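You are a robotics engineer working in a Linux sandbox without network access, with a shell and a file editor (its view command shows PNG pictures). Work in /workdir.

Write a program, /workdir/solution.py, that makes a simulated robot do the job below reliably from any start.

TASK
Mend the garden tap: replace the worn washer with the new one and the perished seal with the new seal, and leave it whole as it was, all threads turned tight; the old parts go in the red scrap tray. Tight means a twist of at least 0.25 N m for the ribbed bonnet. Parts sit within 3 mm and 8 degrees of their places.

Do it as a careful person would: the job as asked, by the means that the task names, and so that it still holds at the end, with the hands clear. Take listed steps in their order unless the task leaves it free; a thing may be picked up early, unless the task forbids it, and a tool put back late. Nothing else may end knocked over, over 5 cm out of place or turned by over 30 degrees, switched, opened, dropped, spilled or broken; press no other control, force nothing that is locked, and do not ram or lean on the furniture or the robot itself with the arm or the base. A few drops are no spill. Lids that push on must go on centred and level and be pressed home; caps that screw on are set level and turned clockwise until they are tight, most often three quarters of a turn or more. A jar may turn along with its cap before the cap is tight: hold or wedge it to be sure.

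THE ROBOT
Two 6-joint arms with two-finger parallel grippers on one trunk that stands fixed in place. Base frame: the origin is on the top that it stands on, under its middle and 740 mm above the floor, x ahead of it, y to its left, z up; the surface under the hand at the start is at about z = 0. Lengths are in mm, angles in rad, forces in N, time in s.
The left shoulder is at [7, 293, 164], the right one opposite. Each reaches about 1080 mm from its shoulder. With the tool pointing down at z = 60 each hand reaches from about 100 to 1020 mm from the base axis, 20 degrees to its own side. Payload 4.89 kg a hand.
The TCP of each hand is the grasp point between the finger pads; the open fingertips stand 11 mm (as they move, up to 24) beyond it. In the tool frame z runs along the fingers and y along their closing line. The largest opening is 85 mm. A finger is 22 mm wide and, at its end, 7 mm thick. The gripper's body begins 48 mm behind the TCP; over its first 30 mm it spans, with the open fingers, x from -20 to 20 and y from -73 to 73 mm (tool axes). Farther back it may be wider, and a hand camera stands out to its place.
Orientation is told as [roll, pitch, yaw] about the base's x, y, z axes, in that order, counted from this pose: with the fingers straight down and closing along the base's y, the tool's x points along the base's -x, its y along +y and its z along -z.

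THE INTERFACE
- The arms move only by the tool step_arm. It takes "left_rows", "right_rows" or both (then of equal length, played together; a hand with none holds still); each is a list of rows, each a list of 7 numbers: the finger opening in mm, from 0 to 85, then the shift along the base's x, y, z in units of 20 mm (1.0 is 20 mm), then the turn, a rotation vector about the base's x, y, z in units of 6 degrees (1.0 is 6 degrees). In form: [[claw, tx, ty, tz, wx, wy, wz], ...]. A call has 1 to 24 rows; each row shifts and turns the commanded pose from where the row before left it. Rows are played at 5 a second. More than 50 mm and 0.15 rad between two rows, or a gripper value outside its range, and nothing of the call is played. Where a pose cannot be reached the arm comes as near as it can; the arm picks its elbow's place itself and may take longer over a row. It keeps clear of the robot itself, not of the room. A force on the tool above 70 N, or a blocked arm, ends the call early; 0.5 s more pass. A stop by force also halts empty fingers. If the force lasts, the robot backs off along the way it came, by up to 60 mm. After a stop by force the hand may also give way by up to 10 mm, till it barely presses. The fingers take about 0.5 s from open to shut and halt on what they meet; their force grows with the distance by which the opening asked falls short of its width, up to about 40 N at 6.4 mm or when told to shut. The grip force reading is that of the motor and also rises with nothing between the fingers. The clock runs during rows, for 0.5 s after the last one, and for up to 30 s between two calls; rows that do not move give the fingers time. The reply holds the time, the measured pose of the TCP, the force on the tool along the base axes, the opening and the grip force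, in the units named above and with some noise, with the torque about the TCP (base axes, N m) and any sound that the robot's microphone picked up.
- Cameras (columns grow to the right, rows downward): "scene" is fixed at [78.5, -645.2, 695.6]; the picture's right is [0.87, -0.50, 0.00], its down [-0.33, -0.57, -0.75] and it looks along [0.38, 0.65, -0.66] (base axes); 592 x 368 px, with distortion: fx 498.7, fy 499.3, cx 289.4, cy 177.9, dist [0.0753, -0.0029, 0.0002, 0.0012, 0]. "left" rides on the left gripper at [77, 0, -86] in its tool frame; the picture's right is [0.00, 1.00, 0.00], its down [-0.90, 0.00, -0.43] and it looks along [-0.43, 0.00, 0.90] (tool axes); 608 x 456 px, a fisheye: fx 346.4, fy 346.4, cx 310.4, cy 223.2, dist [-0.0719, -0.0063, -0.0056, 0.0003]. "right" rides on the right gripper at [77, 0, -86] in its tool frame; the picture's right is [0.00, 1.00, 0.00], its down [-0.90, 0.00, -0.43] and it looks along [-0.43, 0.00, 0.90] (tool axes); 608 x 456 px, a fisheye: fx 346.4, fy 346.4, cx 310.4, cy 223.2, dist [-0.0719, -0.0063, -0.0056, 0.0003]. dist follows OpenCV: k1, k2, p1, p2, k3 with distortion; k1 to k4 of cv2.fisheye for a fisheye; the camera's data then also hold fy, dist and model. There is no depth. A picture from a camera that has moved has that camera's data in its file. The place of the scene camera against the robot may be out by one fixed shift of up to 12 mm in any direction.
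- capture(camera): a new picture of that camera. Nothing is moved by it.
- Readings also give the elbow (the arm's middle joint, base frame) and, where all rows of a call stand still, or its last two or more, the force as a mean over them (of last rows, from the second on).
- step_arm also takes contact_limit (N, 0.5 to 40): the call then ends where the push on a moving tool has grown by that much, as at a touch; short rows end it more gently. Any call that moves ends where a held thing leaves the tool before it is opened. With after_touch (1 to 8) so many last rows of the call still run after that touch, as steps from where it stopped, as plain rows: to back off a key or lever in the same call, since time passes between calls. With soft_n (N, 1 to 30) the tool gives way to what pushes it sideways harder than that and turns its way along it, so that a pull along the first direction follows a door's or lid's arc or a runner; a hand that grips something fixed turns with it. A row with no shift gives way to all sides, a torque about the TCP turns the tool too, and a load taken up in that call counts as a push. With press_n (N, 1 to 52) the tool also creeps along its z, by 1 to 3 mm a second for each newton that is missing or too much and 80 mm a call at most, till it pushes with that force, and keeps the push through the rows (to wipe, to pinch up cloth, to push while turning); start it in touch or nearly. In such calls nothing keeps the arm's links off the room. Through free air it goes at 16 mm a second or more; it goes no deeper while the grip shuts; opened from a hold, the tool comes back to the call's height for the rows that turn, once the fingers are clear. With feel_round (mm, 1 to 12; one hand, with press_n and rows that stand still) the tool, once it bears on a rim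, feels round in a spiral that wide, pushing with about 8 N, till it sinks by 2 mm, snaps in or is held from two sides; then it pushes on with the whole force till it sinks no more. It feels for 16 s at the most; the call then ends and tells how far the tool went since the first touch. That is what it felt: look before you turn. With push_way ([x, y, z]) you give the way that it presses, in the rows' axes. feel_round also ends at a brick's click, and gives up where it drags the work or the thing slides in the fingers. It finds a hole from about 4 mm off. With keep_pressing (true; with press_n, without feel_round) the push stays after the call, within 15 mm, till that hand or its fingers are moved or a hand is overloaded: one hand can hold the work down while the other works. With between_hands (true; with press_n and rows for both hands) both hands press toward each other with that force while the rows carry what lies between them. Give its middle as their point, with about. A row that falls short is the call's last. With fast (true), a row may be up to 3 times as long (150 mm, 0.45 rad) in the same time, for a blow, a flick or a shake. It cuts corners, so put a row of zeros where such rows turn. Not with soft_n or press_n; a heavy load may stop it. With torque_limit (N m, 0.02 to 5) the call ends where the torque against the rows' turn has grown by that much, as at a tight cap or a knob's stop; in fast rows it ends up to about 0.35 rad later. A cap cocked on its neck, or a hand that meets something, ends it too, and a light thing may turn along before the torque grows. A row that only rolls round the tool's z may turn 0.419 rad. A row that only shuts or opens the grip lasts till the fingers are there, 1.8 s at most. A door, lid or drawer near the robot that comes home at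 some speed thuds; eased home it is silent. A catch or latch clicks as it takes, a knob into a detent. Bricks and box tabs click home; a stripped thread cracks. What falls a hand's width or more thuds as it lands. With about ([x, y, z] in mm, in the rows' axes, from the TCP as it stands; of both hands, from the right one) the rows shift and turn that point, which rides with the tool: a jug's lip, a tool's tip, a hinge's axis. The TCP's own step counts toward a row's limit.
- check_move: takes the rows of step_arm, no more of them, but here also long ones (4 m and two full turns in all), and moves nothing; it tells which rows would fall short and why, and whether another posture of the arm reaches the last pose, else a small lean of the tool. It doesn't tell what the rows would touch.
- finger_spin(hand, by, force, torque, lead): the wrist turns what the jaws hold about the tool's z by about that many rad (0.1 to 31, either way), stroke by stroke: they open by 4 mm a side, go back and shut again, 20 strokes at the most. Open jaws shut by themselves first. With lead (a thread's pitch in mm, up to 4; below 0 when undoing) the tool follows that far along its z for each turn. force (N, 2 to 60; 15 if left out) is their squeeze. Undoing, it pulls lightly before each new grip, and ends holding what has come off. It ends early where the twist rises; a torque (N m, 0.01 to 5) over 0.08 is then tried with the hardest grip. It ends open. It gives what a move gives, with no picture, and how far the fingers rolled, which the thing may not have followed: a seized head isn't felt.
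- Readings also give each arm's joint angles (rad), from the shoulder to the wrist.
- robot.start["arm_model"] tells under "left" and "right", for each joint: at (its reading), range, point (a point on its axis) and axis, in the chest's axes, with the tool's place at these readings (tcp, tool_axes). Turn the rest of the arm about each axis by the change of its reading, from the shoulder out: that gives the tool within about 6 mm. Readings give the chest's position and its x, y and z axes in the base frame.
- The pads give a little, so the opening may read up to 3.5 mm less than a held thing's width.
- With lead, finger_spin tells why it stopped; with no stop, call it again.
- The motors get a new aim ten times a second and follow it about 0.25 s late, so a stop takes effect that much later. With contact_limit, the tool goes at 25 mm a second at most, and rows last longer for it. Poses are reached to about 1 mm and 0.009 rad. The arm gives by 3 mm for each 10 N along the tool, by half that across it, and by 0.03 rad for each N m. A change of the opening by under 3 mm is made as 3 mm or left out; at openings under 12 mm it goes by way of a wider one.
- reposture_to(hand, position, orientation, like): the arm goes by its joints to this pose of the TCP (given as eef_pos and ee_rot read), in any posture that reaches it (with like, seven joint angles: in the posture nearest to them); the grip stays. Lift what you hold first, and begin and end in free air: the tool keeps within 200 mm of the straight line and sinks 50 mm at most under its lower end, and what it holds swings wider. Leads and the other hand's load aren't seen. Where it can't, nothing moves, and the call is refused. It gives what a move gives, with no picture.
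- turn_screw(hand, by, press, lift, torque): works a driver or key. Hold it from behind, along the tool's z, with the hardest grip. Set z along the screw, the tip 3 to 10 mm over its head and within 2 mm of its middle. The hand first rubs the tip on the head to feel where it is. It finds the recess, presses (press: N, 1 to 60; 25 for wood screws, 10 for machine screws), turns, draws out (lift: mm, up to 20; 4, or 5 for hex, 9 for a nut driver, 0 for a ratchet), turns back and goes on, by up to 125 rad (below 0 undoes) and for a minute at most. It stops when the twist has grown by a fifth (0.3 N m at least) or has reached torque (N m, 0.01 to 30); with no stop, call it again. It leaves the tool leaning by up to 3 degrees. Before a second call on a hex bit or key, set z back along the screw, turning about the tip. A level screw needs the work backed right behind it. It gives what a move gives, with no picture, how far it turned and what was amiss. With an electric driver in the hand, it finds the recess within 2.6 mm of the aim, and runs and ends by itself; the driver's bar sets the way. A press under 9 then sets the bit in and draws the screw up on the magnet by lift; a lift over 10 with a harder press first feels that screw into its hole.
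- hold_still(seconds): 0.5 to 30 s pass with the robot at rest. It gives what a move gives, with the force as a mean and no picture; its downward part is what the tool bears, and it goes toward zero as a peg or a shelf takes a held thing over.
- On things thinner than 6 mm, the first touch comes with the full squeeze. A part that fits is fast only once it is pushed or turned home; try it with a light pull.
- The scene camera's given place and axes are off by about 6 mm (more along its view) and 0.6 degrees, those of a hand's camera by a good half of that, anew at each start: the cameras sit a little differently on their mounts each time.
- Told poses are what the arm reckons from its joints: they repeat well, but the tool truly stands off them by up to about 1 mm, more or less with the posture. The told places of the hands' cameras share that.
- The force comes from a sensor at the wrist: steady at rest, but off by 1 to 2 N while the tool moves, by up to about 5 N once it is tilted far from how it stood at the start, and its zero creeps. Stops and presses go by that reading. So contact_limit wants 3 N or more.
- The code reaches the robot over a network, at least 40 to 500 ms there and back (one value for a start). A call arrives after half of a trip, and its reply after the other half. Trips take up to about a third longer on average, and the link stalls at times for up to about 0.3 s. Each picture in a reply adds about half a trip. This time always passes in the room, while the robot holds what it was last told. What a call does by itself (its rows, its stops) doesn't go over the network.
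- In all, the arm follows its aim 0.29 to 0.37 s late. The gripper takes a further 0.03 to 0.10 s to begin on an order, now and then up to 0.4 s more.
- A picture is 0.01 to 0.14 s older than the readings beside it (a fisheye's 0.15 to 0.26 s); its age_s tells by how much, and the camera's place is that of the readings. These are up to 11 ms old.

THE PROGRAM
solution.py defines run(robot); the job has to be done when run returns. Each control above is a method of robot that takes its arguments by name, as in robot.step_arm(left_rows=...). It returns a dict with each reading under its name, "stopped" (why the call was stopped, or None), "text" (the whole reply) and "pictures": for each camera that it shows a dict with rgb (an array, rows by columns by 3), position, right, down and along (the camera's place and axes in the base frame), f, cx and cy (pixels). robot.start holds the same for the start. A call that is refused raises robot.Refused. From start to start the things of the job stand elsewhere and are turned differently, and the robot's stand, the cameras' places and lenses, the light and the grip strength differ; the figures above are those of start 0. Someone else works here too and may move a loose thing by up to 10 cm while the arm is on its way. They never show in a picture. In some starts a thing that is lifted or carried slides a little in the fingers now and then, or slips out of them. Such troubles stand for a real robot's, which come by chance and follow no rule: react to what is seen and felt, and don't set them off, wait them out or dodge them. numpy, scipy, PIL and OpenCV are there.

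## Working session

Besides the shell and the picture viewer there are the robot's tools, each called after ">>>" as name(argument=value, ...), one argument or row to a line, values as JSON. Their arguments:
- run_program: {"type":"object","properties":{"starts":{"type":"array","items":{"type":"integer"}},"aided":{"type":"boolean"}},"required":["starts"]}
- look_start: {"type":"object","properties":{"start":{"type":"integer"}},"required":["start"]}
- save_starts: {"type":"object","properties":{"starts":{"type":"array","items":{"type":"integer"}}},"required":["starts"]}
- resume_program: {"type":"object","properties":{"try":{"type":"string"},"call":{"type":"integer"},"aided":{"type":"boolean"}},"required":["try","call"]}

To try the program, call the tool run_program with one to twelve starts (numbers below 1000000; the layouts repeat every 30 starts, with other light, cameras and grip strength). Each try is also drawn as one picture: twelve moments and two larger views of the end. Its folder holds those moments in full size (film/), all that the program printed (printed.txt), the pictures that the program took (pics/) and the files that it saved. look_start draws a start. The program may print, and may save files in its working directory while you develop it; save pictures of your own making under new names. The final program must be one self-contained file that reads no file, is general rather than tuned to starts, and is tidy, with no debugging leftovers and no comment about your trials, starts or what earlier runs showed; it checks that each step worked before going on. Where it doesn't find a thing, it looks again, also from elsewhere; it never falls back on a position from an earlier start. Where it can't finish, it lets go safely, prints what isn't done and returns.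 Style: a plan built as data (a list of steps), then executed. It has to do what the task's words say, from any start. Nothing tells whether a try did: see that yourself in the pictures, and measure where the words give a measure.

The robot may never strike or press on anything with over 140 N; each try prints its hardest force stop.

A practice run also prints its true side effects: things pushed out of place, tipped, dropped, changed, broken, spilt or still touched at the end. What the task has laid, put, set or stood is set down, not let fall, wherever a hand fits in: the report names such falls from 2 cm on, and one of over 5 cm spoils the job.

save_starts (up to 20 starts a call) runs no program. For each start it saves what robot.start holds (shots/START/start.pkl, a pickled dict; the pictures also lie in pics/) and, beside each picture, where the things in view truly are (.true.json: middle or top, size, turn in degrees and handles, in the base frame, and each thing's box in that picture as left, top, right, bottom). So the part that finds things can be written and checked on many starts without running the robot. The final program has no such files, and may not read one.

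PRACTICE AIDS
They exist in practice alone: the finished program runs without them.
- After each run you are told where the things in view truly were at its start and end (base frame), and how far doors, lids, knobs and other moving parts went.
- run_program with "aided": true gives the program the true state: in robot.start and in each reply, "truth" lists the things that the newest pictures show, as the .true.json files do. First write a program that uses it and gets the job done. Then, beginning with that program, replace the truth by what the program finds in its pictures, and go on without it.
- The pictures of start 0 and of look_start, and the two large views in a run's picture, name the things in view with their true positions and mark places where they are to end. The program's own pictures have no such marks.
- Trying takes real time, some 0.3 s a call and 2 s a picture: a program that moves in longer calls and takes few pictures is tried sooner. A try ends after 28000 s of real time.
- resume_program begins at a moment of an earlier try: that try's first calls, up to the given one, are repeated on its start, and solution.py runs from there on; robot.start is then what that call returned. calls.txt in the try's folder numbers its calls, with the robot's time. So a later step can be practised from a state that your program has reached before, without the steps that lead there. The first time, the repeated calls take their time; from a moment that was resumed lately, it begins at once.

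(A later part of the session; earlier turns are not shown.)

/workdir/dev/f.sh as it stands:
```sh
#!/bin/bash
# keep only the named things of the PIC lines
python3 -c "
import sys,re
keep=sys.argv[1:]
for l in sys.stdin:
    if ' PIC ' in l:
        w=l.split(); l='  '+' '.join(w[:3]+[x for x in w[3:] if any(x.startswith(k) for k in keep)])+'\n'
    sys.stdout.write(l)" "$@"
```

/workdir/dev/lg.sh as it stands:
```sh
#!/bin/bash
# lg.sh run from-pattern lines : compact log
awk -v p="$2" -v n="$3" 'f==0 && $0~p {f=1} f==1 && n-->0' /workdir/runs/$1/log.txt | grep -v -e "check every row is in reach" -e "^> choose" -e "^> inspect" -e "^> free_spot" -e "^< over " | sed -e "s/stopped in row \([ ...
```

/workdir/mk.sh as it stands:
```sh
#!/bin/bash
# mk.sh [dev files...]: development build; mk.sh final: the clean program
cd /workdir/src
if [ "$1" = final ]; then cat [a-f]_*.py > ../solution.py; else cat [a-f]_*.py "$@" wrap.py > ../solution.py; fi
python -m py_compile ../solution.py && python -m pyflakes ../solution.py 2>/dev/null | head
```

>>> run_program(
  starts=[331,332,334,336,337,340,342,343,345,346,351,353],
  aided=true,
)

```text
start 331: the program ran to its end; ended at 593 s after 312 calls; force stops 0; side effects: none; picture: runs/069_start331/film.png
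truly, at the start (base frame, mm): new washer middle [309.0, -267.0, 16.0], turned 117.0 degrees; new seal middle [431.0, -147.0, 21.0], turned -117.0 degrees; brass spindle middle [268.0, -100.0, 125.0], turned -90.0 degrees; ribbed bonnet middle [268.0, -100.0, 110.0], turned -90.0 degrees; blue handwheel middle [268.0, -100.0, 152.0], turned -90.0 degrees; perished seal middle [268.0, -100.0, 90.0], turned -90.0 degrees; tap scrap top [288.0, 150.0, 4.0], turned -90.0 degrees; garden tap leaflet middle [636.0, -38.0, 133.0], turned -95.0 degrees; lid middle [678.0, 380.0, 153.0], turned -90.0 degrees; penetrating oil can middle [678.0, 380.0, 81.0], turned -90.0 degrees; red scrap tray middle [288.0, 150.0, 11.0], turned -90.0 degrees; single bobbin block middle [431.0, -147.0, 11.0], turned -117.0 degrees; steel parts dish middle [648.0, -620.0, 21.0], turned -90.0 degrees
truly, at the end (base frame, mm): new washer middle [269.0, -100.0, 104.0], turned -153.0 degrees; new seal middle [267.0, -100.0, 90.0], turned 150.0 degrees; brass spindle middle [269.0, -100.0, 125.0], turned -92.0 degrees; ribbed bonnet middle [268.0, -100.0, 110.0], turned -46.0 degrees; blue handwheel middle [269.0, -100.0, 152.0], turned -89.0 degrees; worn washer middle [289.0, 177.0, 20.0], turned -1.0 degrees; perished seal middle [290.0, 123.0, 6.0], turned 120.0 degrees; tap scrap top [289.0, 149.0, 4.0], turned -90.0 degrees; single bobbin block middle [435.0, -144.0, 11.0], turned -117.0 degrees; red scrap tray middle [289.0, 149.0, 11.0], turned -90.0 degrees; garden tap leaflet middle [636.0, -38.0, 133.0], turned -95.0 degrees
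The tap is mended.

start 332: the program ran to its end; ended at 557 s after 312 calls; force stops 0; side effects: none; picture: runs/069_start332/film.png
truly, at the start (base frame, mm): new washer middle [378.0, -118.0, 16.0], turned -77.0 degrees; new seal middle [284.0, -216.0, 21.0], turned -117.0 degrees; ribbed bonnet middle [268.0, -50.0, 110.0], turned -90.0 degrees; blue handwheel middle [268.0, -50.0, 152.0], turned -90.0 degrees; perished seal middle [268.0, -50.0, 90.0], turned -90.0 degrees; tap scrap top [288.0, 200.0, 4.0], turned -90.0 degrees; garden tap leaflet middle [527.0, -91.0, 133.0], turned -96.0 degrees; single bobbin block middle [284.0, -216.0, 11.0], turned -117.0 degrees
truly, at the end (base frame, mm): new washer middle [268.0, -49.0, 104.0], turned -18.0 degrees; new seal middle [268.0, -50.0, 90.0], turned 128.0 degrees; ribbed bonnet middle [268.0, -50.0, 110.0], turned -81.0 degrees; blue handwheel middle [268.0, -49.0, 152.0], turned -90.0 degrees; worn washer middle [288.0, 229.0, 20.0], turned 0.0 degrees; perished seal middle [289.0, 175.0, 6.0], turned 119.0 degrees; tap scrap top [288.0, 200.0, 4.0], turned -90.0 degrees; single bobbin block middle [289.0, -213.0, 11.0], turned -117.0 degrees; garden tap leaflet middle [527.0, -91.0, 133.0], turned -96.0 degrees; red scrap tray middle [288.0, 200.0, 11.0], turned -90.0 degrees
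The tap is mended.

start 334: the program ran to its end; ended at 818 s after 429 calls; force stops 0; side effects: none; picture: runs/069_start334/film.png
truly, at the start (base frame, mm): new washer middle [242.0, -179.0, 16.0], turned -129.0 degrees; new seal middle [355.0, -220.0, 21.0], turned -68.0 degrees; ribbed bonnet middle [268.0, -50.0, 110.0], turned -90.0 degrees; blue handwheel middle [268.0, -50.0, 152.0], turned -90.0 degrees; perished seal middle [268.0, -50.0, 90.0], turned -90.0 degrees; tap scrap top [288.0, 200.0, 4.0], turned -90.0 degrees; garden tap leaflet middle [596.0, 81.0, 133.0], turned -82.0 degrees; lid middle [678.0, 430.0, 153.0], turned -90.0 degrees; penetrating oil can middle [678.0, 430.0, 81.0], turned -90.0 degrees; red scrap tray middle [288.0, 200.0, 11.0], turned -90.0 degrees; single bobbin block middle [355.0, -220.0, 11.0], turned -68.0 degrees
truly, at the end (base frame, mm): new washer middle [268.0, -50.0, 104.0], turned -38.0 degrees; new seal middle [268.0, -50.0, 90.0], turned -138.0 degrees; ribbed bonnet middle [268.0, -50.0, 110.0], turned 159.0 degrees; blue handwheel middle [268.0, -50.0, 152.0], turned -90.0 degrees; worn washer middle [289.0, 228.0, 20.0], turned 0.0 degrees; perished seal middle [289.0, 173.0, 6.0], turned 120.0 degrees; tap scrap top [288.0, 200.0, 4.0], turned -90.0 degrees; single bobbin block middle [355.0, -220.0, 11.0], turned -68.0 degrees; red scrap tray middle [288.0, 200.0, 11.0], turned -90.0 degrees; garden tap leaflet middle [596.0, 81.0, 133.0], turned -82.0 degrees
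unscrew the bonnet: the bonnet slipped out of the fingers
The tap is mended.

start 336: the program ran to its end; ended at 557 s after 317 calls; force stops 0; side effects: none; picture: runs/069_start336/film.png
truly, at the start (base frame, mm): new washer middle [254.0, -135.0, 16.0], turned -52.0 degrees; new seal middle [240.0, -202.0, 21.0], turned -71.0 degrees; brass spindle middle [218.0, 0.0, 125.0], turned -90.0 degrees; ribbed bonnet middle [218.0, 0.0, 110.0], turned -90.0 degrees; blue handwheel middle [218.0, 0.0, 152.0], turned -90.0 degrees; perished seal middle [218.0, 0.0, 90.0], turned -90.0 degrees; tap scrap top [238.0, 250.0, 4.0], turned -90.0 degrees; garden tap leaflet middle [427.0, 108.0, 133.0], turned -93.0 degrees; lid middle [628.0, 480.0, 153.0], turned -90.0 degrees; penetrating oil can middle [628.0, 480.0, 81.0], turned -90.0 degrees
truly, at the end (base frame, mm): new washer middle [218.0, -1.0, 104.0], turned 33.0 degrees; new seal middle [217.0, 0.0, 90.0], turned -152.0 degrees; brass spindle middle [218.0, 0.0, 125.0], turned -90.0 degrees; ribbed bonnet middle [218.0, 0.0, 110.0], turned -44.0 degrees; blue handwheel middle [218.0, 0.0, 152.0], turned -89.0 degrees; worn washer middle [238.0, 278.0, 20.0], turned -30.0 degrees; perished seal middle [237.0, 223.0, 6.0], turned 46.0 degrees; tap scrap top [238.0, 250.0, 4.0], turned -90.0 degrees; garden tap leaflet middle [427.0, 108.0, 133.0], turned -93.0 degrees; single bobbin block middle [244.0, -202.0, 11.0], turned -71.0 degrees; red scrap tray middle [238.0, 250.0, 11.0], turned -90.0 degrees
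The tap is mended.

start 337: the program ran to its end; ended at 851 s after 574 calls; force stops 0; side effects: none; picture: runs/069_start337/film.png
truly, at the start (base frame, mm): new washer middle [237.0, -224.0, 16.0], turned 35.0 degrees; new seal middle [349.0, -84.0, 21.0], turned -97.0 degrees; ribbed bonnet middle [218.0, -50.0, 110.0], turned -90.0 degrees; blue handwheel middle [218.0, -50.0, 152.0], turned -90.0 degrees; perished seal middle [218.0, -50.0, 90.0], turned -90.0 degrees; tap scrap top [238.0, 200.0, 4.0], turned -90.0 degrees; garden tap leaflet middle [534.0, 54.0, 133.0], turned -95.0 degrees; lid middle [628.0, 430.0, 153.0], turned -90.0 degrees
truly, at the end (base frame, mm): new washer middle [218.0, -49.0, 104.0], turned 120.0 degrees; new seal middle [218.0, -50.0, 90.0], turned -172.0 degrees; ribbed bonnet middle [218.0, -50.0, 110.0], turned -42.0 degrees; blue handwheel middle [218.0, -50.0, 152.0], turned -90.0 degrees; worn washer middle [239.0, 231.0, 20.0], turned -1.0 degrees; perished seal middle [237.0, 176.0, 6.0], turned 120.0 degrees; tap scrap top [238.0, 200.0, 4.0], turned -90.0 degrees; single bobbin block middle [354.0, -86.0, 11.0], turned -98.0 degrees; red scrap tray middle [238.0, 200.0, 11.0], turned -90.0 degrees; garden tap leaflet middle [534.0, 54.0, 133.0], turned -95.0 degrees
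lift out the spindle: the spindle slipped out of the fingers
lift out the spindle: the spindle slipped out of the fingers
put the spindle back: the spindle slipped out of the fingers
The tap is mended.

start 340: the program ran to its end; ended at 557 s after 341 calls; force stops 0; side effects: none; picture: runs/069_start340/film.png
truly, at the start (base frame, mm): new washer middle [179.0, -56.0, 16.0], turned 91.0 degrees; new seal middle [282.0, -223.0, 21.0], turned -98.0 degrees; ribbed bonnet middle [268.0, -50.0, 110.0], turned -90.0 degrees; blue handwheel middle [268.0, -50.0, 152.0], turned -90.0 degrees; perished seal middle [268.0, -50.0, 90.0], turned -90.0 degrees; tap scrap top [288.0, 200.0, 4.0], turned -90.0 degrees; lid middle [678.0, 430.0, 153.0], turned -90.0 degrees; garden tap leaflet middle [524.0, -55.0, 133.0], turned -86.0 degrees; single bobbin block middle [282.0, -223.0, 11.0], turned -98.0 degrees; penetrating oil can middle [678.0, 430.0, 81.0], turned -90.0 degrees; red scrap tray middle [288.0, 200.0, 11.0], turned -90.0 degrees
truly, at the end (base frame, mm): new washer middle [268.0, -50.0, 104.0], turned 32.0 degrees; new seal middle [268.0, -50.0, 90.0], turned -161.0 degrees; ribbed bonnet middle [268.0, -50.0, 110.0], turned -53.0 degrees; blue handwheel middle [267.0, -50.0, 152.0], turned -90.0 degrees; worn washer middle [288.0, 229.0, 20.0], turned 0.0 degrees; perished seal middle [288.0, 174.0, 6.0], turned 120.0 degrees; tap scrap top [288.0, 200.0, 4.0], turned -90.0 degrees; garden tap leaflet middle [524.0, -55.0, 133.0], turned -86.0 degrees; single bobbin block middle [287.0, -225.0, 11.0], turned -98.0 degrees; red scrap tray middle [288.0, 200.0, 11.0], turned -90.0 degrees
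put the spindle back: the spindle does not go into its place
The tap is mended.

start 342: the program ran to its end; ended at 599 s after 367 calls; force stops 0; side effects: none; picture: runs/069_start342/film.png
truly, at the start (base frame, mm): new washer middle [359.0, -17.0, 16.0], turned -109.0 degrees; new seal middle [387.0, -167.0, 21.0], turned -63.0 degrees; ribbed bonnet middle [268.0, 0.0, 110.0], turned -90.0 degrees; blue handwheel middle [268.0, 0.0, 152.0], turned -90.0 degrees; perished seal middle [268.0, 0.0, 90.0], turned -90.0 degrees; tap scrap top [288.0, 250.0, 4.0], turned -90.0 degrees; garden tap leaflet middle [598.0, 31.0, 133.0], turned -94.0 degrees; lid middle [678.0, 480.0, 153.0], turned -90.0 degrees; single bobbin block middle [387.0, -167.0, 11.0], turned -63.0 degrees
truly, at the end (base frame, mm): new washer middle [268.0, -1.0, 104.0], turned -88.0 degrees; new seal middle [268.0, 0.0, 90.0], turned 46.0 degrees; ribbed bonnet middle [268.0, 0.0, 110.0], turned -16.0 degrees; blue handwheel middle [268.0, 0.0, 152.0], turned -90.0 degrees; worn washer middle [288.0, 277.0, 20.0], turned 0.0 degrees; perished seal middle [287.0, 223.0, 6.0], turned 46.0 degrees; tap scrap top [288.0, 250.0, 4.0], turned -90.0 degrees; single bobbin block middle [381.0, -168.0, 11.0], turned -62.0 degrees; red scrap tray middle [288.0, 250.0, 11.0], turned -90.0 degrees; garden tap leaflet middle [598.0, 31.0, 133.0], turned -94.0 degrees
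screw the bonnet on tight: the bonnet slipped out of the fingers
The tap is mended.

start 343: the program ran to its end; ended at 601 s after 380 calls; force stops 0; side effects: none; picture: runs/069_start343/film.png
truly, at the start (base frame, mm): new washer middle [353.0, -29.0, 16.0], turned 37.0 degrees; new seal middle [248.0, -195.0, 21.0], turned -92.0 degrees; ribbed bonnet middle [268.0, -50.0, 110.0], turned -90.0 degrees; blue handwheel middle [268.0, -50.0, 152.0], turned -90.0 degrees; perished seal middle [268.0, -50.0, 90.0], turned -90.0 degrees; tap scrap top [288.0, 200.0, 4.0], turned -90.0 degrees; garden tap leaflet middle [504.0, -183.0, 133.0], turned -93.0 degrees; red scrap tray middle [288.0, 200.0, 11.0], turned -90.0 degrees; lid middle [678.0, 430.0, 153.0], turned -90.0 degrees
truly, at the end (base frame, mm): new washer middle [268.0, -50.0, 104.0], turned 76.0 degrees; new seal middle [268.0, -50.0, 90.0], turned -163.0 degrees; ribbed bonnet middle [268.0, -50.0, 110.0], turned -54.0 degrees; blue handwheel middle [267.0, -50.0, 152.0], turned -90.0 degrees; worn washer middle [287.0, 229.0, 20.0], turned 0.0 degrees; perished seal middle [289.0, 173.0, 6.0], turned 120.0 degrees; tap scrap top [288.0, 200.0, 4.0], turned -90.0 degrees; single bobbin block middle [253.0, -197.0, 11.0], turned -92.0 degrees; garden tap leaflet middle [504.0, -183.0, 133.0], turned -93.0 degrees; red scrap tray middle [288.0, 200.0, 11.0], turned -90.0 degrees
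The tap is mended.

start 345: the program ran to its end; ended at 575 s after 328 calls; force stops 0; side effects: none; picture: runs/069_start345/film.png
truly, at the start (base frame, mm): new washer middle [186.0, -113.0, 16.0], turned 81.0 degrees; new seal middle [338.0, -335.0, 21.0], turned -106.0 degrees; brass spindle middle [268.0, -150.0, 125.0], turned -90.0 degrees; ribbed bonnet middle [268.0, -150.0, 110.0], turned -90.0 degrees; blue handwheel middle [268.0, -150.0, 152.0], turned -90.0 degrees; perished seal middle [268.0, -150.0, 90.0], turned -90.0 degrees; tap scrap top [288.0, 100.0, 4.0], turned -90.0 degrees; garden tap leaflet middle [578.0, -227.0, 133.0], turned -77.0 degrees; single bobbin block middle [338.0, -335.0, 11.0], turned -106.0 degrees; red scrap tray middle [288.0, 100.0, 11.0], turned -90.0 degrees; steel parts dish middle [648.0, -670.0, 21.0], turned -90.0 degrees
truly, at the end (base frame, mm): new washer middle [267.0, -150.0, 104.0], turned 177.0 degrees; new seal middle [268.0, -149.0, 90.0], turned 120.0 degrees; ribbed bonnet middle [268.0, -150.0, 110.0], turned -56.0 degrees; blue handwheel middle [268.0, -149.0, 152.0], turned -90.0 degrees; worn washer middle [288.0, 131.0, 20.0], turned 0.0 degrees; perished seal middle [287.0, 76.0, 6.0], turned 120.0 degrees; tap scrap top [288.0, 100.0, 4.0], turned -90.0 degrees; single bobbin block middle [339.0, -334.0, 11.0], turned -106.0 degrees; red scrap tray middle [288.0, 100.0, 11.0], turned -90.0 degrees; garden tap leaflet middle [578.0, -227.0, 133.0], turned -77.0 degrees
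The tap is mended.

start 346: the program ran to its end; ended at 883 s after 471 calls; force stops 0; side effects: none; picture: runs/069_start346/film.png
truly, at the start (base frame, mm): new washer middle [284.0, -44.0, 16.0], turned 87.0 degrees; new seal middle [240.0, -174.0, 21.0], turned -127.0 degrees; ribbed bonnet middle [168.0, -50.0, 110.0], turned -90.0 degrees; blue handwheel middle [168.0, -50.0, 152.0], turned -90.0 degrees; perished seal middle [168.0, -50.0, 90.0], turned -90.0 degrees; tap scrap top [188.0, 200.0, 4.0], turned -90.0 degrees; garden tap leaflet middle [503.0, -80.0, 133.0], turned -83.0 degrees; lid middle [578.0, 430.0, 153.0], turned -90.0 degrees; steel parts dish middle [548.0, -570.0, 21.0], turned -90.0 degrees
truly, at the end (base frame, mm): new washer middle [168.0, -50.0, 104.0], turned 180.0 degrees; new seal middle [168.0, -50.0, 90.0], turned 161.0 degrees; ribbed bonnet middle [168.0, -50.0, 110.0], turned -112.0 degrees; blue handwheel middle [168.0, -50.0, 152.0], turned -90.0 degrees; worn washer middle [188.0, 227.0, 20.0], turned -75.0 degrees; perished seal middle [188.0, 174.0, 6.0], turned 134.0 degrees; tap scrap top [188.0, 200.0, 4.0], turned -90.0 degrees; single bobbin block middle [244.0, -176.0, 11.0], turned -127.0 degrees; red scrap tray middle [188.0, 200.0, 11.0], turned -90.0 degrees; garden tap leaflet middle [503.0, -80.0, 133.0], turned -83.0 degrees
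put in the new washer: the new washer slipped out of the fingers
put in the new washer: the new washer slipped out of the fingers
screw the bonnet on tight: the bonnet does not go into its place
The tap is mended.

start 351: the program ran to its end; ended at 864 s after 484 calls; force stops 0; side effects: none; picture: runs/069_start351/film.png
truly, at the start (base frame, mm): new washer middle [247.0, -236.0, 16.0], turned -34.0 degrees; new seal middle [262.0, -102.0, 21.0], turned -108.0 degrees; ribbed bonnet middle [218.0, 50.0, 110.0], turned -90.0 degrees; blue handwheel middle [218.0, 50.0, 152.0], turned -90.0 degrees; perished seal middle [218.0, 50.0, 90.0], turned -90.0 degrees; tap scrap top [238.0, 300.0, 4.0], turned -90.0 degrees; garden tap leaflet middle [487.0, 31.0, 133.0], turned -97.0 degrees; lid middle [628.0, 530.0, 153.0], turned -90.0 degrees; single bobbin block middle [262.0, -102.0, 11.0], turned -108.0 degrees
truly, at the end (base frame, mm): new washer middle [218.0, 50.0, 104.0], turned 57.0 degrees; new seal middle [218.0, 51.0, 90.0], turned 124.0 degrees; ribbed bonnet middle [218.0, 50.0, 110.0], turned 99.0 degrees; blue handwheel middle [218.0, 50.0, 152.0], turned -90.0 degrees; worn washer middle [238.0, 328.0, 20.0], turned -15.0 degrees; perished seal middle [239.0, 274.0, 6.0], turned 134.0 degrees; tap scrap top [238.0, 300.0, 4.0], turned -90.0 degrees; single bobbin block middle [266.0, -100.0, 11.0], turned -108.0 degrees; garden tap leaflet middle [487.0, 31.0, 133.0], turned -97.0 degrees; red scrap tray middle [238.0, 300.0, 11.0], turned -90.0 degrees
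unscrew the bonnet: the bonnet slipped out of the fingers
screw the bonnet on tight: the bonnet slipped out of the fingers
The tap is mended.

start 353: the program ran to its end; ended at 680 s after 370 calls; force stops 0; side effects: none; picture: runs/069_start353/film.png
truly, at the start (base frame, mm): new washer middle [136.0, -169.0, 16.0], turned 34.0 degrees; new seal middle [307.0, -70.0, 21.0], turned -68.0 degrees; ribbed bonnet middle [268.0, 50.0, 110.0], turned -90.0 degrees; blue handwheel middle [268.0, 50.0, 152.0], turned -90.0 degrees; perished seal middle [268.0, 50.0, 90.0], turned -90.0 degrees; tap scrap top [288.0, 300.0, 4.0], turned -90.0 degrees; lid middle [678.0, 530.0, 153.0], turned -90.0 degrees; penetrating oil can middle [678.0, 530.0, 81.0], turned -90.0 degrees; garden tap leaflet middle [552.0, 52.0, 133.0], turned -108.0 degrees; single bobbin block middle [307.0, -70.0, 11.0], turned -68.0 degrees
truly, at the end (base frame, mm): new seal middle [268.0, 50.0, 90.0], turned -144.0 degrees; ribbed bonnet middle [268.0, 50.0, 110.0], turned -59.0 degrees; blue handwheel middle [268.0, 50.0, 152.0], turned -89.0 degrees; worn washer middle [290.0, 328.0, 20.0], turned 0.0 degrees; perished seal middle [289.0, 273.0, 6.0], turned 120.0 degrees; tap scrap top [288.0, 299.0, 4.0], turned -90.0 degrees; single bobbin block middle [312.0, -72.0, 11.0], turned -67.0 degrees; garden tap leaflet middle [552.0, 52.0, 133.0], turned -108.0 degrees; red scrap tray middle [288.0, 299.0, 11.0], turned -90.0 degrees
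The tap is mended.
```

```bash
cd /workdir; dev/lg.sh 069_start340 "^> drop_in ..spindle" 75 190 | dev/f.sh spindle newwash | grep -v -e '^> choose' | cut -c1-150
```

```text
> drop_in ['spindle'] 
> fetch ['spindle'] 
> pick_up ['spindle'] {'just_seen': False}
< choose [352.63,-139.1,55.5,0.0,0.0,0.0]
  #245 step7 t389 [352.4,-139.1,122.6] [~,0.0] F [-0.5,-0.4,0.3] Tz 0.0 w 32.5  
> sight ['spindle'] 
  #246 PIC 34 newwash[269,-51,104] spindle[352,-139,30]
< sight True
   AT spindle bench [ 351.68 -139.83   30.25] tilt 0 way 0 [sc 0.98 al 1.00 seen 1.00 ov 0.90]
  #247 step2 t390 [351.8,-139.7,96.6] [~,0.0] F [-0.2,-0.1,0.7] Tz 0.0 w 32.5  
  #248 step11 t393 [351.1,-139.8,55.8] [~,0.0] F [-0.2,-0.7,0.7] Tz -0.01 w 32.5 {cl: 4.0} 
> grasp ['spindle'] 
  #249 step2 t394 [351.0,-139.8,55.9] [~,0.0] F [-0.3,-0.1,0.8] Tz 0.0 w 12.5  
< grasp True
< pick_up True
> offer [-1.58,94.5,2.5] 
  #250 step18 t399 [267.1,-49.7,183.8] [~,-1.569] F [-0.2,0.1,0.2] Tz 0.0 w 12.5  
  #251 step14 t401 [267.4,-49.3,153.2] [~,-1.578] F [-0.3,-0.3,1.2] Tz 0.01 w 12.5 {cl: 4.0} ['TOUCH 11']
  #252 step2 t402 [267.6,-51.4,158.2] [~,-1.578] F [0.8,1.0,0.1] Tz 0.02 w 12.5  
  #253 step9 t404 [267.8,-51.1,153.5] [~,-1.576] F [-0.3,0.3,1.0] Tz 0.01 w 12.5 {cl: 4.0} ['TOUCH 5l']
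  #254 step2 t405 [266.8,-49.7,158.0] [~,-1.576] F [1.3,-2.1,-0.4] Tz -0.01 w 12.5  
  #255 step2 t406 [267.9,-48.6,159.1] [~,-1.576] F [0.0,-0.5,0.4] Tz 0.0 w 12.5  
  #256 step2 t407 [267.5,-48.4,159.3] [~,-1.576] F [1.0,-2.0,0.8] Tz 0.01 w 12.5  
  #257 step9 t408 [267.5,-48.5,158.8] [~,-1.576] F [-0.2,0.0,0.3] Tz 0.0 w 12.5 {cl: 4.0} ['TOUCH 2l']
  #258 step2 t409 [267.6,-49.8,163.9] [~,-1.576] F [-0.2,0.3,-0.1] Tz -0.01 w 12.5  
  #259 step2 t410 [268.9,-49.7,163.8] [~,-1.576] F [-0.3,-0.5,-0.4] Tz 0.0 w 12.5  
  #260 step10 t412 [269.2,-49.5,153.2] [~,-1.576] F [~,1.1] Tz 0.01 w 12.5 {cl: 4.0} ['TOUCH 6l']
  #261 step2 t413 [266.9,-50.2,158.3] [~,-1.576] F [2.0,0.4,-0.8] Tz -0.01 w 12.5  
  #262 step2 t414 [266.5,-50.2,158.4] [~,-1.576] F [3.2,0.4,-0.5] Tz 0.0 w 12.5  
  #263 step9 t416 [266.3,-50.1,153.2] [~,-1.576] F [2.0,0.8,1.0] Tz -0.01 w 12.5 {cl: 4.0} ['TOUCH 5l']
> release ['lost'] 
  #264 step2 t417 [266.0,-50.3,152.9] [~,-1.576] F [0.1,-0.9,0.5] Tz 0.01 w 31.6  
  #265 step4 t419 [265.5,-50.5,187.3] [~,-1.576] F [-0.2,-0.6,0.5] Tz 0.0 w 31.6  
<! offer Trouble('the spindle does not go into its place') 
<! drop_in Trouble('the spindle does not go into its place') 
> recover [] 
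  #266 step1 t420 [265.5,-50.6,203.1] [~,-1.576] F [-0.4,-0.3,0.4] Tz -0.02 w 31.6  
> drop_in ['spindle'] 
> fetch ['spindle'] 
> grasp_in_tap ['spindle',-1.57] 
  #267 step2 t421 [267.3,-50.2,187.3] [~,-1.567] F [-0.4,0.0,1.0] Tz 0.0 w 31.6  
  #268 step2 t422 [266.6,-51.0,187.3] [~,-1.567] F [0.0,0.6,1.0] Tz -0.02 w 31.6  
  #269 step2 t423 [268.0,-50.8,187.0] [~,-1.567] F [-0.6,-0.1,0.5] Tz -0.01 w 31.6  
  #270 step9 t426 [268.4,-50.4,149.4] [~,-1.567] F [-0.6,0.3,1.2] Tz 0.02 w 31.6 {cl: 5.0} 
> grasp ['spindle'] 
  #271 step2 t427 [268.3,-50.4,149.5] [~,-1.567] F [-0.6,0.3,1.3] Tz 0.01 w 12.5  
< grasp True
< grasp_in_tap True
> draw_out [] 
  #272 step9 t430 [267.8,-50.8,181.9] [~,-1.567] F [-0.4,-0.2,-0.5] Tz -0.03 w 12.5  
> offer [-1.57,94.5,2.5] 
  #273 step2 t431 [267.8,-50.8,182.0] [~,-1.567] F [-0.4,0.5,-0.3] Tz -0.03 w 12.5  
  #274 step2 t432 [267.3,-50.2,181.8] [~,-1.567] F [-0.4,0.1,-0.3] Tz -0.03 w 12.5  
  #275 step14 t435 [267.7,-49.8,149.6] [~,-1.567] F [0.4,0.0,1.3] Tz 0.01 w 12.5 {cl: 4.0} ['TOUCH 12']
> release ['tap'] 
  #276 step2 t436 [267.8,-49.8,149.5] [~,-1.567] F [-0.1,-0.4,0.6] Tz 0.01 w 32.5  
  #277 step4 t438 [267.3,-49.9,187.5] [~,-1.567] F [-0.1,-0.1,0.3] Tz 0.0 w 32.5  
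STATE after drop_in call 277
> screw_on_bonnet [] 
> stroke [] 
< stroke [-1.9,3.3]
> fetch ['bonnet'] 
> pick_up ['bonnet'] {'just_seen': False}
< choose [183.54,-144.05,24.6,0.26,0.0,0.0]
  #280 step19 t442 [183.6,-143.8,104.4] [~,0.263] F [-0.3,0.1,0.7] Tz 0.0 w 56.3  
> sight ['bonnet'] 
  #281 PIC 35 newwash[267,-50,104]
< sight True
   AT bonnet bench [ 182.73 -144.55   18.5 ] tilt 0 way 0 [sc 1.00 al 1.00 seen 0.99 ov 0.95]
  #282 step2 t443 [183.1,-144.5,73.5] [~,0.263] F [0.0,0.0,0.6] Tz 0.01 w 56.3  
```

```bash
cd /workdir; dev/lg.sh 069_start346 "^> screw_on_bonnet" 75 190 | dev/f.sh spindle bonnet | grep -v -e '^> choose' | cut -c1-150; for d in 066_start311 069_start353; do grep PIC runs/$d/log.txt | dev/f.sh newwash | grep newwash | tail -1; done
```

```text
> screw_on_bonnet [] 
> stroke [] 
< stroke [-1.7,3.5]
> fetch ['bonnet'] 
> pick_up ['bonnet'] {'just_seen': False}
< choose [328.48,-115.1,24.6,0.0,0.0,0.0]
  #381 step17 t687 [328.5,-115.8,105.3] [~,0.002] F [0.3,0.0,0.0] Tz -0.04 w 56.5  
> sight ['bonnet'] 
  #382 PIC 55 bonnet[329,-115,19]
< sight True
   AT bonnet bench [ 327.61 -115.17   18.5 ] tilt 0 way 0 [sc 1.00 al 1.00 seen 0.98 ov 0.94]
  #383 step2 t690 [327.7,-115.5,72.9] [~,0.002] F [0.5,0.0,0.4] Tz -0.03 w 56.5  
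  #384 step12 t693 [327.9,-115.3,25.1] [~,0.002] F [0.2,0.1,0.2] Tz -0.02 w 56.5 {cl: 4.0} 
> grasp ['bonnet'] 
  #385 step2 t695 [327.8,-115.3,25.2] [~,0.002] F [0.3,-0.2,2.0] Tz -0.04 w 38.0  
< grasp True
< pick_up True
> offer [3.5,99.9,3.0] 
  #386 step24 t701 [210.4,-68.1,205.4] [~,2.557] F [0.3,-0.7,-0.4] Tz -0.04 w 37.5  
  #387 step9 t703 [166.9,-50.1,186.4] [~,-2.78] F [0.0,-0.1,-0.7] Tz -0.04 w 37.5  
  #388 step20 t707 [167.3,-50.2,129.6] [~,-2.782] F [-0.4,-0.5,0.2] Tz -0.04 w 37.5 {cl: 4.0} ['TOUCH 15']
  #389 step2 t709 [165.0,-50.4,134.5] [~,-2.78] F [0.5,0.0,-1.0] Tz -0.05 w 37.5  
  #390 step2 t710 [166.2,-51.2,134.8] [~,-2.78] F [0.0,0.4,-1.5] Tz -0.06 w 37.5  
  #391 step2 t711 [165.1,-50.1,134.5] [~,-2.782] F [0.9,-0.3,-1.0] Tz -0.04 w 37.5  
  #392 step9 t713 [165.8,-50.6,130.3] [~,-2.782] F [1.3,0.3,-2.0] Tz -0.04 w 37.5 {cl: 4.0} ['TOUCH 3l']
  #393 step2 t714 [167.6,-49.5,135.8] [~,-2.773] F [0.3,-0.5,0.5] Tz -0.04 w 37.5  
  #394 step2 t716 [167.5,-49.6,135.4] [~,-2.782] F [0.0,-0.3,-0.6] Tz -0.05 w 37.5  
  #395 step2 t717 [168.6,-49.5,135.3] [~,-2.782] F [-1.4,-0.5,0.3] Tz -0.03 w 37.5  
  #396 step10 t718 [168.5,-49.5,135.3] [~,-2.782] F [0.0,-0.2,0.3] Tz -0.04 w 37.5 {cl: 4.0} ['TOUCH 2l']
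  #397 step2 t720 [167.2,-51.0,140.1] [~,-2.782] F [0.4,0.2,-0.8] Tz -0.05 w 37.5  
  #398 step11 t722 [166.9,-50.9,132.4] [~,-2.782] F [0.4,0.1,-0.7] Tz -0.04 w 37.5 {cl: 4.0} ['TOUCH 4l']
  #399 step2 t723 [166.8,-49.1,137.4] [~,-2.773] F [0.3,0.1,-1.0] Tz -0.06 w 37.5  
  #400 step2 t724 [166.9,-49.1,137.4] [~,-2.782] F [0.4,-0.1,-0.8] Tz -0.03 w 37.5  
  #401 step2 t726 [165.9,-49.0,137.8] [~,-2.782] F [0.4,-0.1,-0.8] Tz -0.04 w 37.5  
  #402 step10 t728 [165.6,-49.5,130.9] [~,-2.782] F [-0.6,-0.8,-0.3] Tz -0.05 w 37.5 {cl: 4.0} ['TOUCH 4l']
> release ['lost'] 
  #403 step2 t729 [165.8,-48.6,131.8] [~,-2.782] F [0.9,0.2,0.0] Tz -0.03 w 56.0  
  #404 step4 t731 [165.7,-49.1,169.6] [~,-2.782] F [0.4,0.2,-0.6] Tz -0.05 w 56.0  
<! offer Trouble('the bonnet does not go into its place') 
<! screw_on_bonnet Trouble('the bonnet does not go into its place') 
> recover [] 
  #405 step1 t732 [165.5,-49.4,203.8] [~,-2.782] F [0.6,-0.1,-0.5] Tz -0.05 w 56.0  
> screw_on_bonnet [] 
> stroke [] 
< stroke [-1.7,3.5]
> fetch ['bonnet'] 
> grasp_in_tap ['bonnet',-1.57] 
  #407 step24 t738 [165.5,-48.7,203.8] [~,0.213] F [0.1,0.0,0.2] Tz -0.04 w 56.0  
  #408 step15 t742 [166.3,-49.6,188.0] [~,-1.566] F [0.7,-0.1,0.3] Tz -0.03 w 56.0  
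  #409 step2 t744 [167.4,-49.6,186.6] [~,-1.566] F [0.3,0.6,0.2] Tz -0.04 w 56.0  
  #410 step2 t745 [166.5,-50.5,186.7] [~,-1.566] F [0.6,0.0,-0.1] Tz -0.04 w 56.0  
  #411 step15 t749 [166.5,-50.5,123.8] [~,-1.566] F [0.6,-0.2,0.3] Tz -0.04 w 56.0 {cl: 5.0} 
> grasp ['bonnet'] 
  #412 step2 t751 [167.9,-50.2,124.4] [~,-1.567] F [2.9,-0.5,2.5] Tz -0.05 w 38.8  
< grasp True
< grasp_in_tap True
> draw_out [] 
  #413 step16 t755 [166.2,-49.7,184.2] [~,-1.565] F [0.2,-0.4,-1.1] Tz -0.04 w 38.8  
> offer [3.5,99.9,3.0] 
  #414 step17 t759 [166.4,-50.0,185.0] [~,-2.78] F [0.6,0.2,-0.5] Tz -0.03 w 38.8  
  #415 step2 t761 [167.6,-49.9,184.6] [~,-2.78] F [0.3,0.1,-0.8] Tz -0.04 w 38.8  
  #416 step2 t762 [166.5,-50.0,184.3] [~,-2.78] F [0.4,0.2,-1.2] Tz -0.03 w 38.8  
  #417 step20 t766 [167.0,-50.3,124.6] [~,-2.78] F [0.8,0.1,0.8] Tz -0.03 w 38.8 {cl: 4.0} ['TOUCH 16']
  #418 step1 t768 [167.0,-50.3,124.6] [~,-2.78] F [0.1,-0.2,3.4] Tz -0.03 w 38.8  
  #419 step15 t772 [167.9,-50.9,122.8] [~,-1.697] F [3.7,-2.2,1.0] Tz 0.0 w 38.8 {'torque_limit': 0.12} 
  #420 step1 t774 [167.9,-51.0,122.7] [~,-1.698] F [0.3,0.1,0.4] Tz -0.02 w 49.5  
  #421 step14 t778 [166.4,-50.1,121.8] [~,-2.777] F [0.7,0.1,-0.2] Tz -0.04 w 49.5  
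  #422 step1 t780 [166.6,-50.3,122.0] [~,-2.777] F [0.9,0.0,0.2] Tz -0.08 w 38.5  
  #423 step15 t786 [168.0,-49.7,120.4] [~,-1.697] F [4.5,3.4,0.0] Tz 0.0 w 38.0 {'torque_limit': 0.12} 
  #424 step1 t788 [168.0,-49.6,120.4] [~,-1.698] F [0.8,0.0,-0.2] Tz -0.04 w 50.0  
  #425 step14 t792 [166.1,-50.6,120.8] [~,-2.773] F [0.6,0.2,-0.2] Tz -0.03 w 50.0  
  #299 PIC 36 newwash[217,-50,104]
  #350 PIC 42 newwash[267,50,104]
```

```bash
cd /workdir; ./mk.sh final; rm -rf src_v4; cp -r src src_v4; cp solution.py final_v4.py; grep -n -i -e 'open(' -e pickle -e truth -e 'import os' -e debug -e trial -e 'start [0-9]' solution.py; awk 'length>120' solution.py | wc -l; wc -l solution.py; ls runs | sed 's/.*start//' | sort -n | uniq | awk '$1>=300' | tr '\n' ' '
```

```text
0
1739 solution.py
300 303 305 308 309 311 314 317 320 324 328 329 331 332 334 336 337 340 342 343 345 346 351 353 
```

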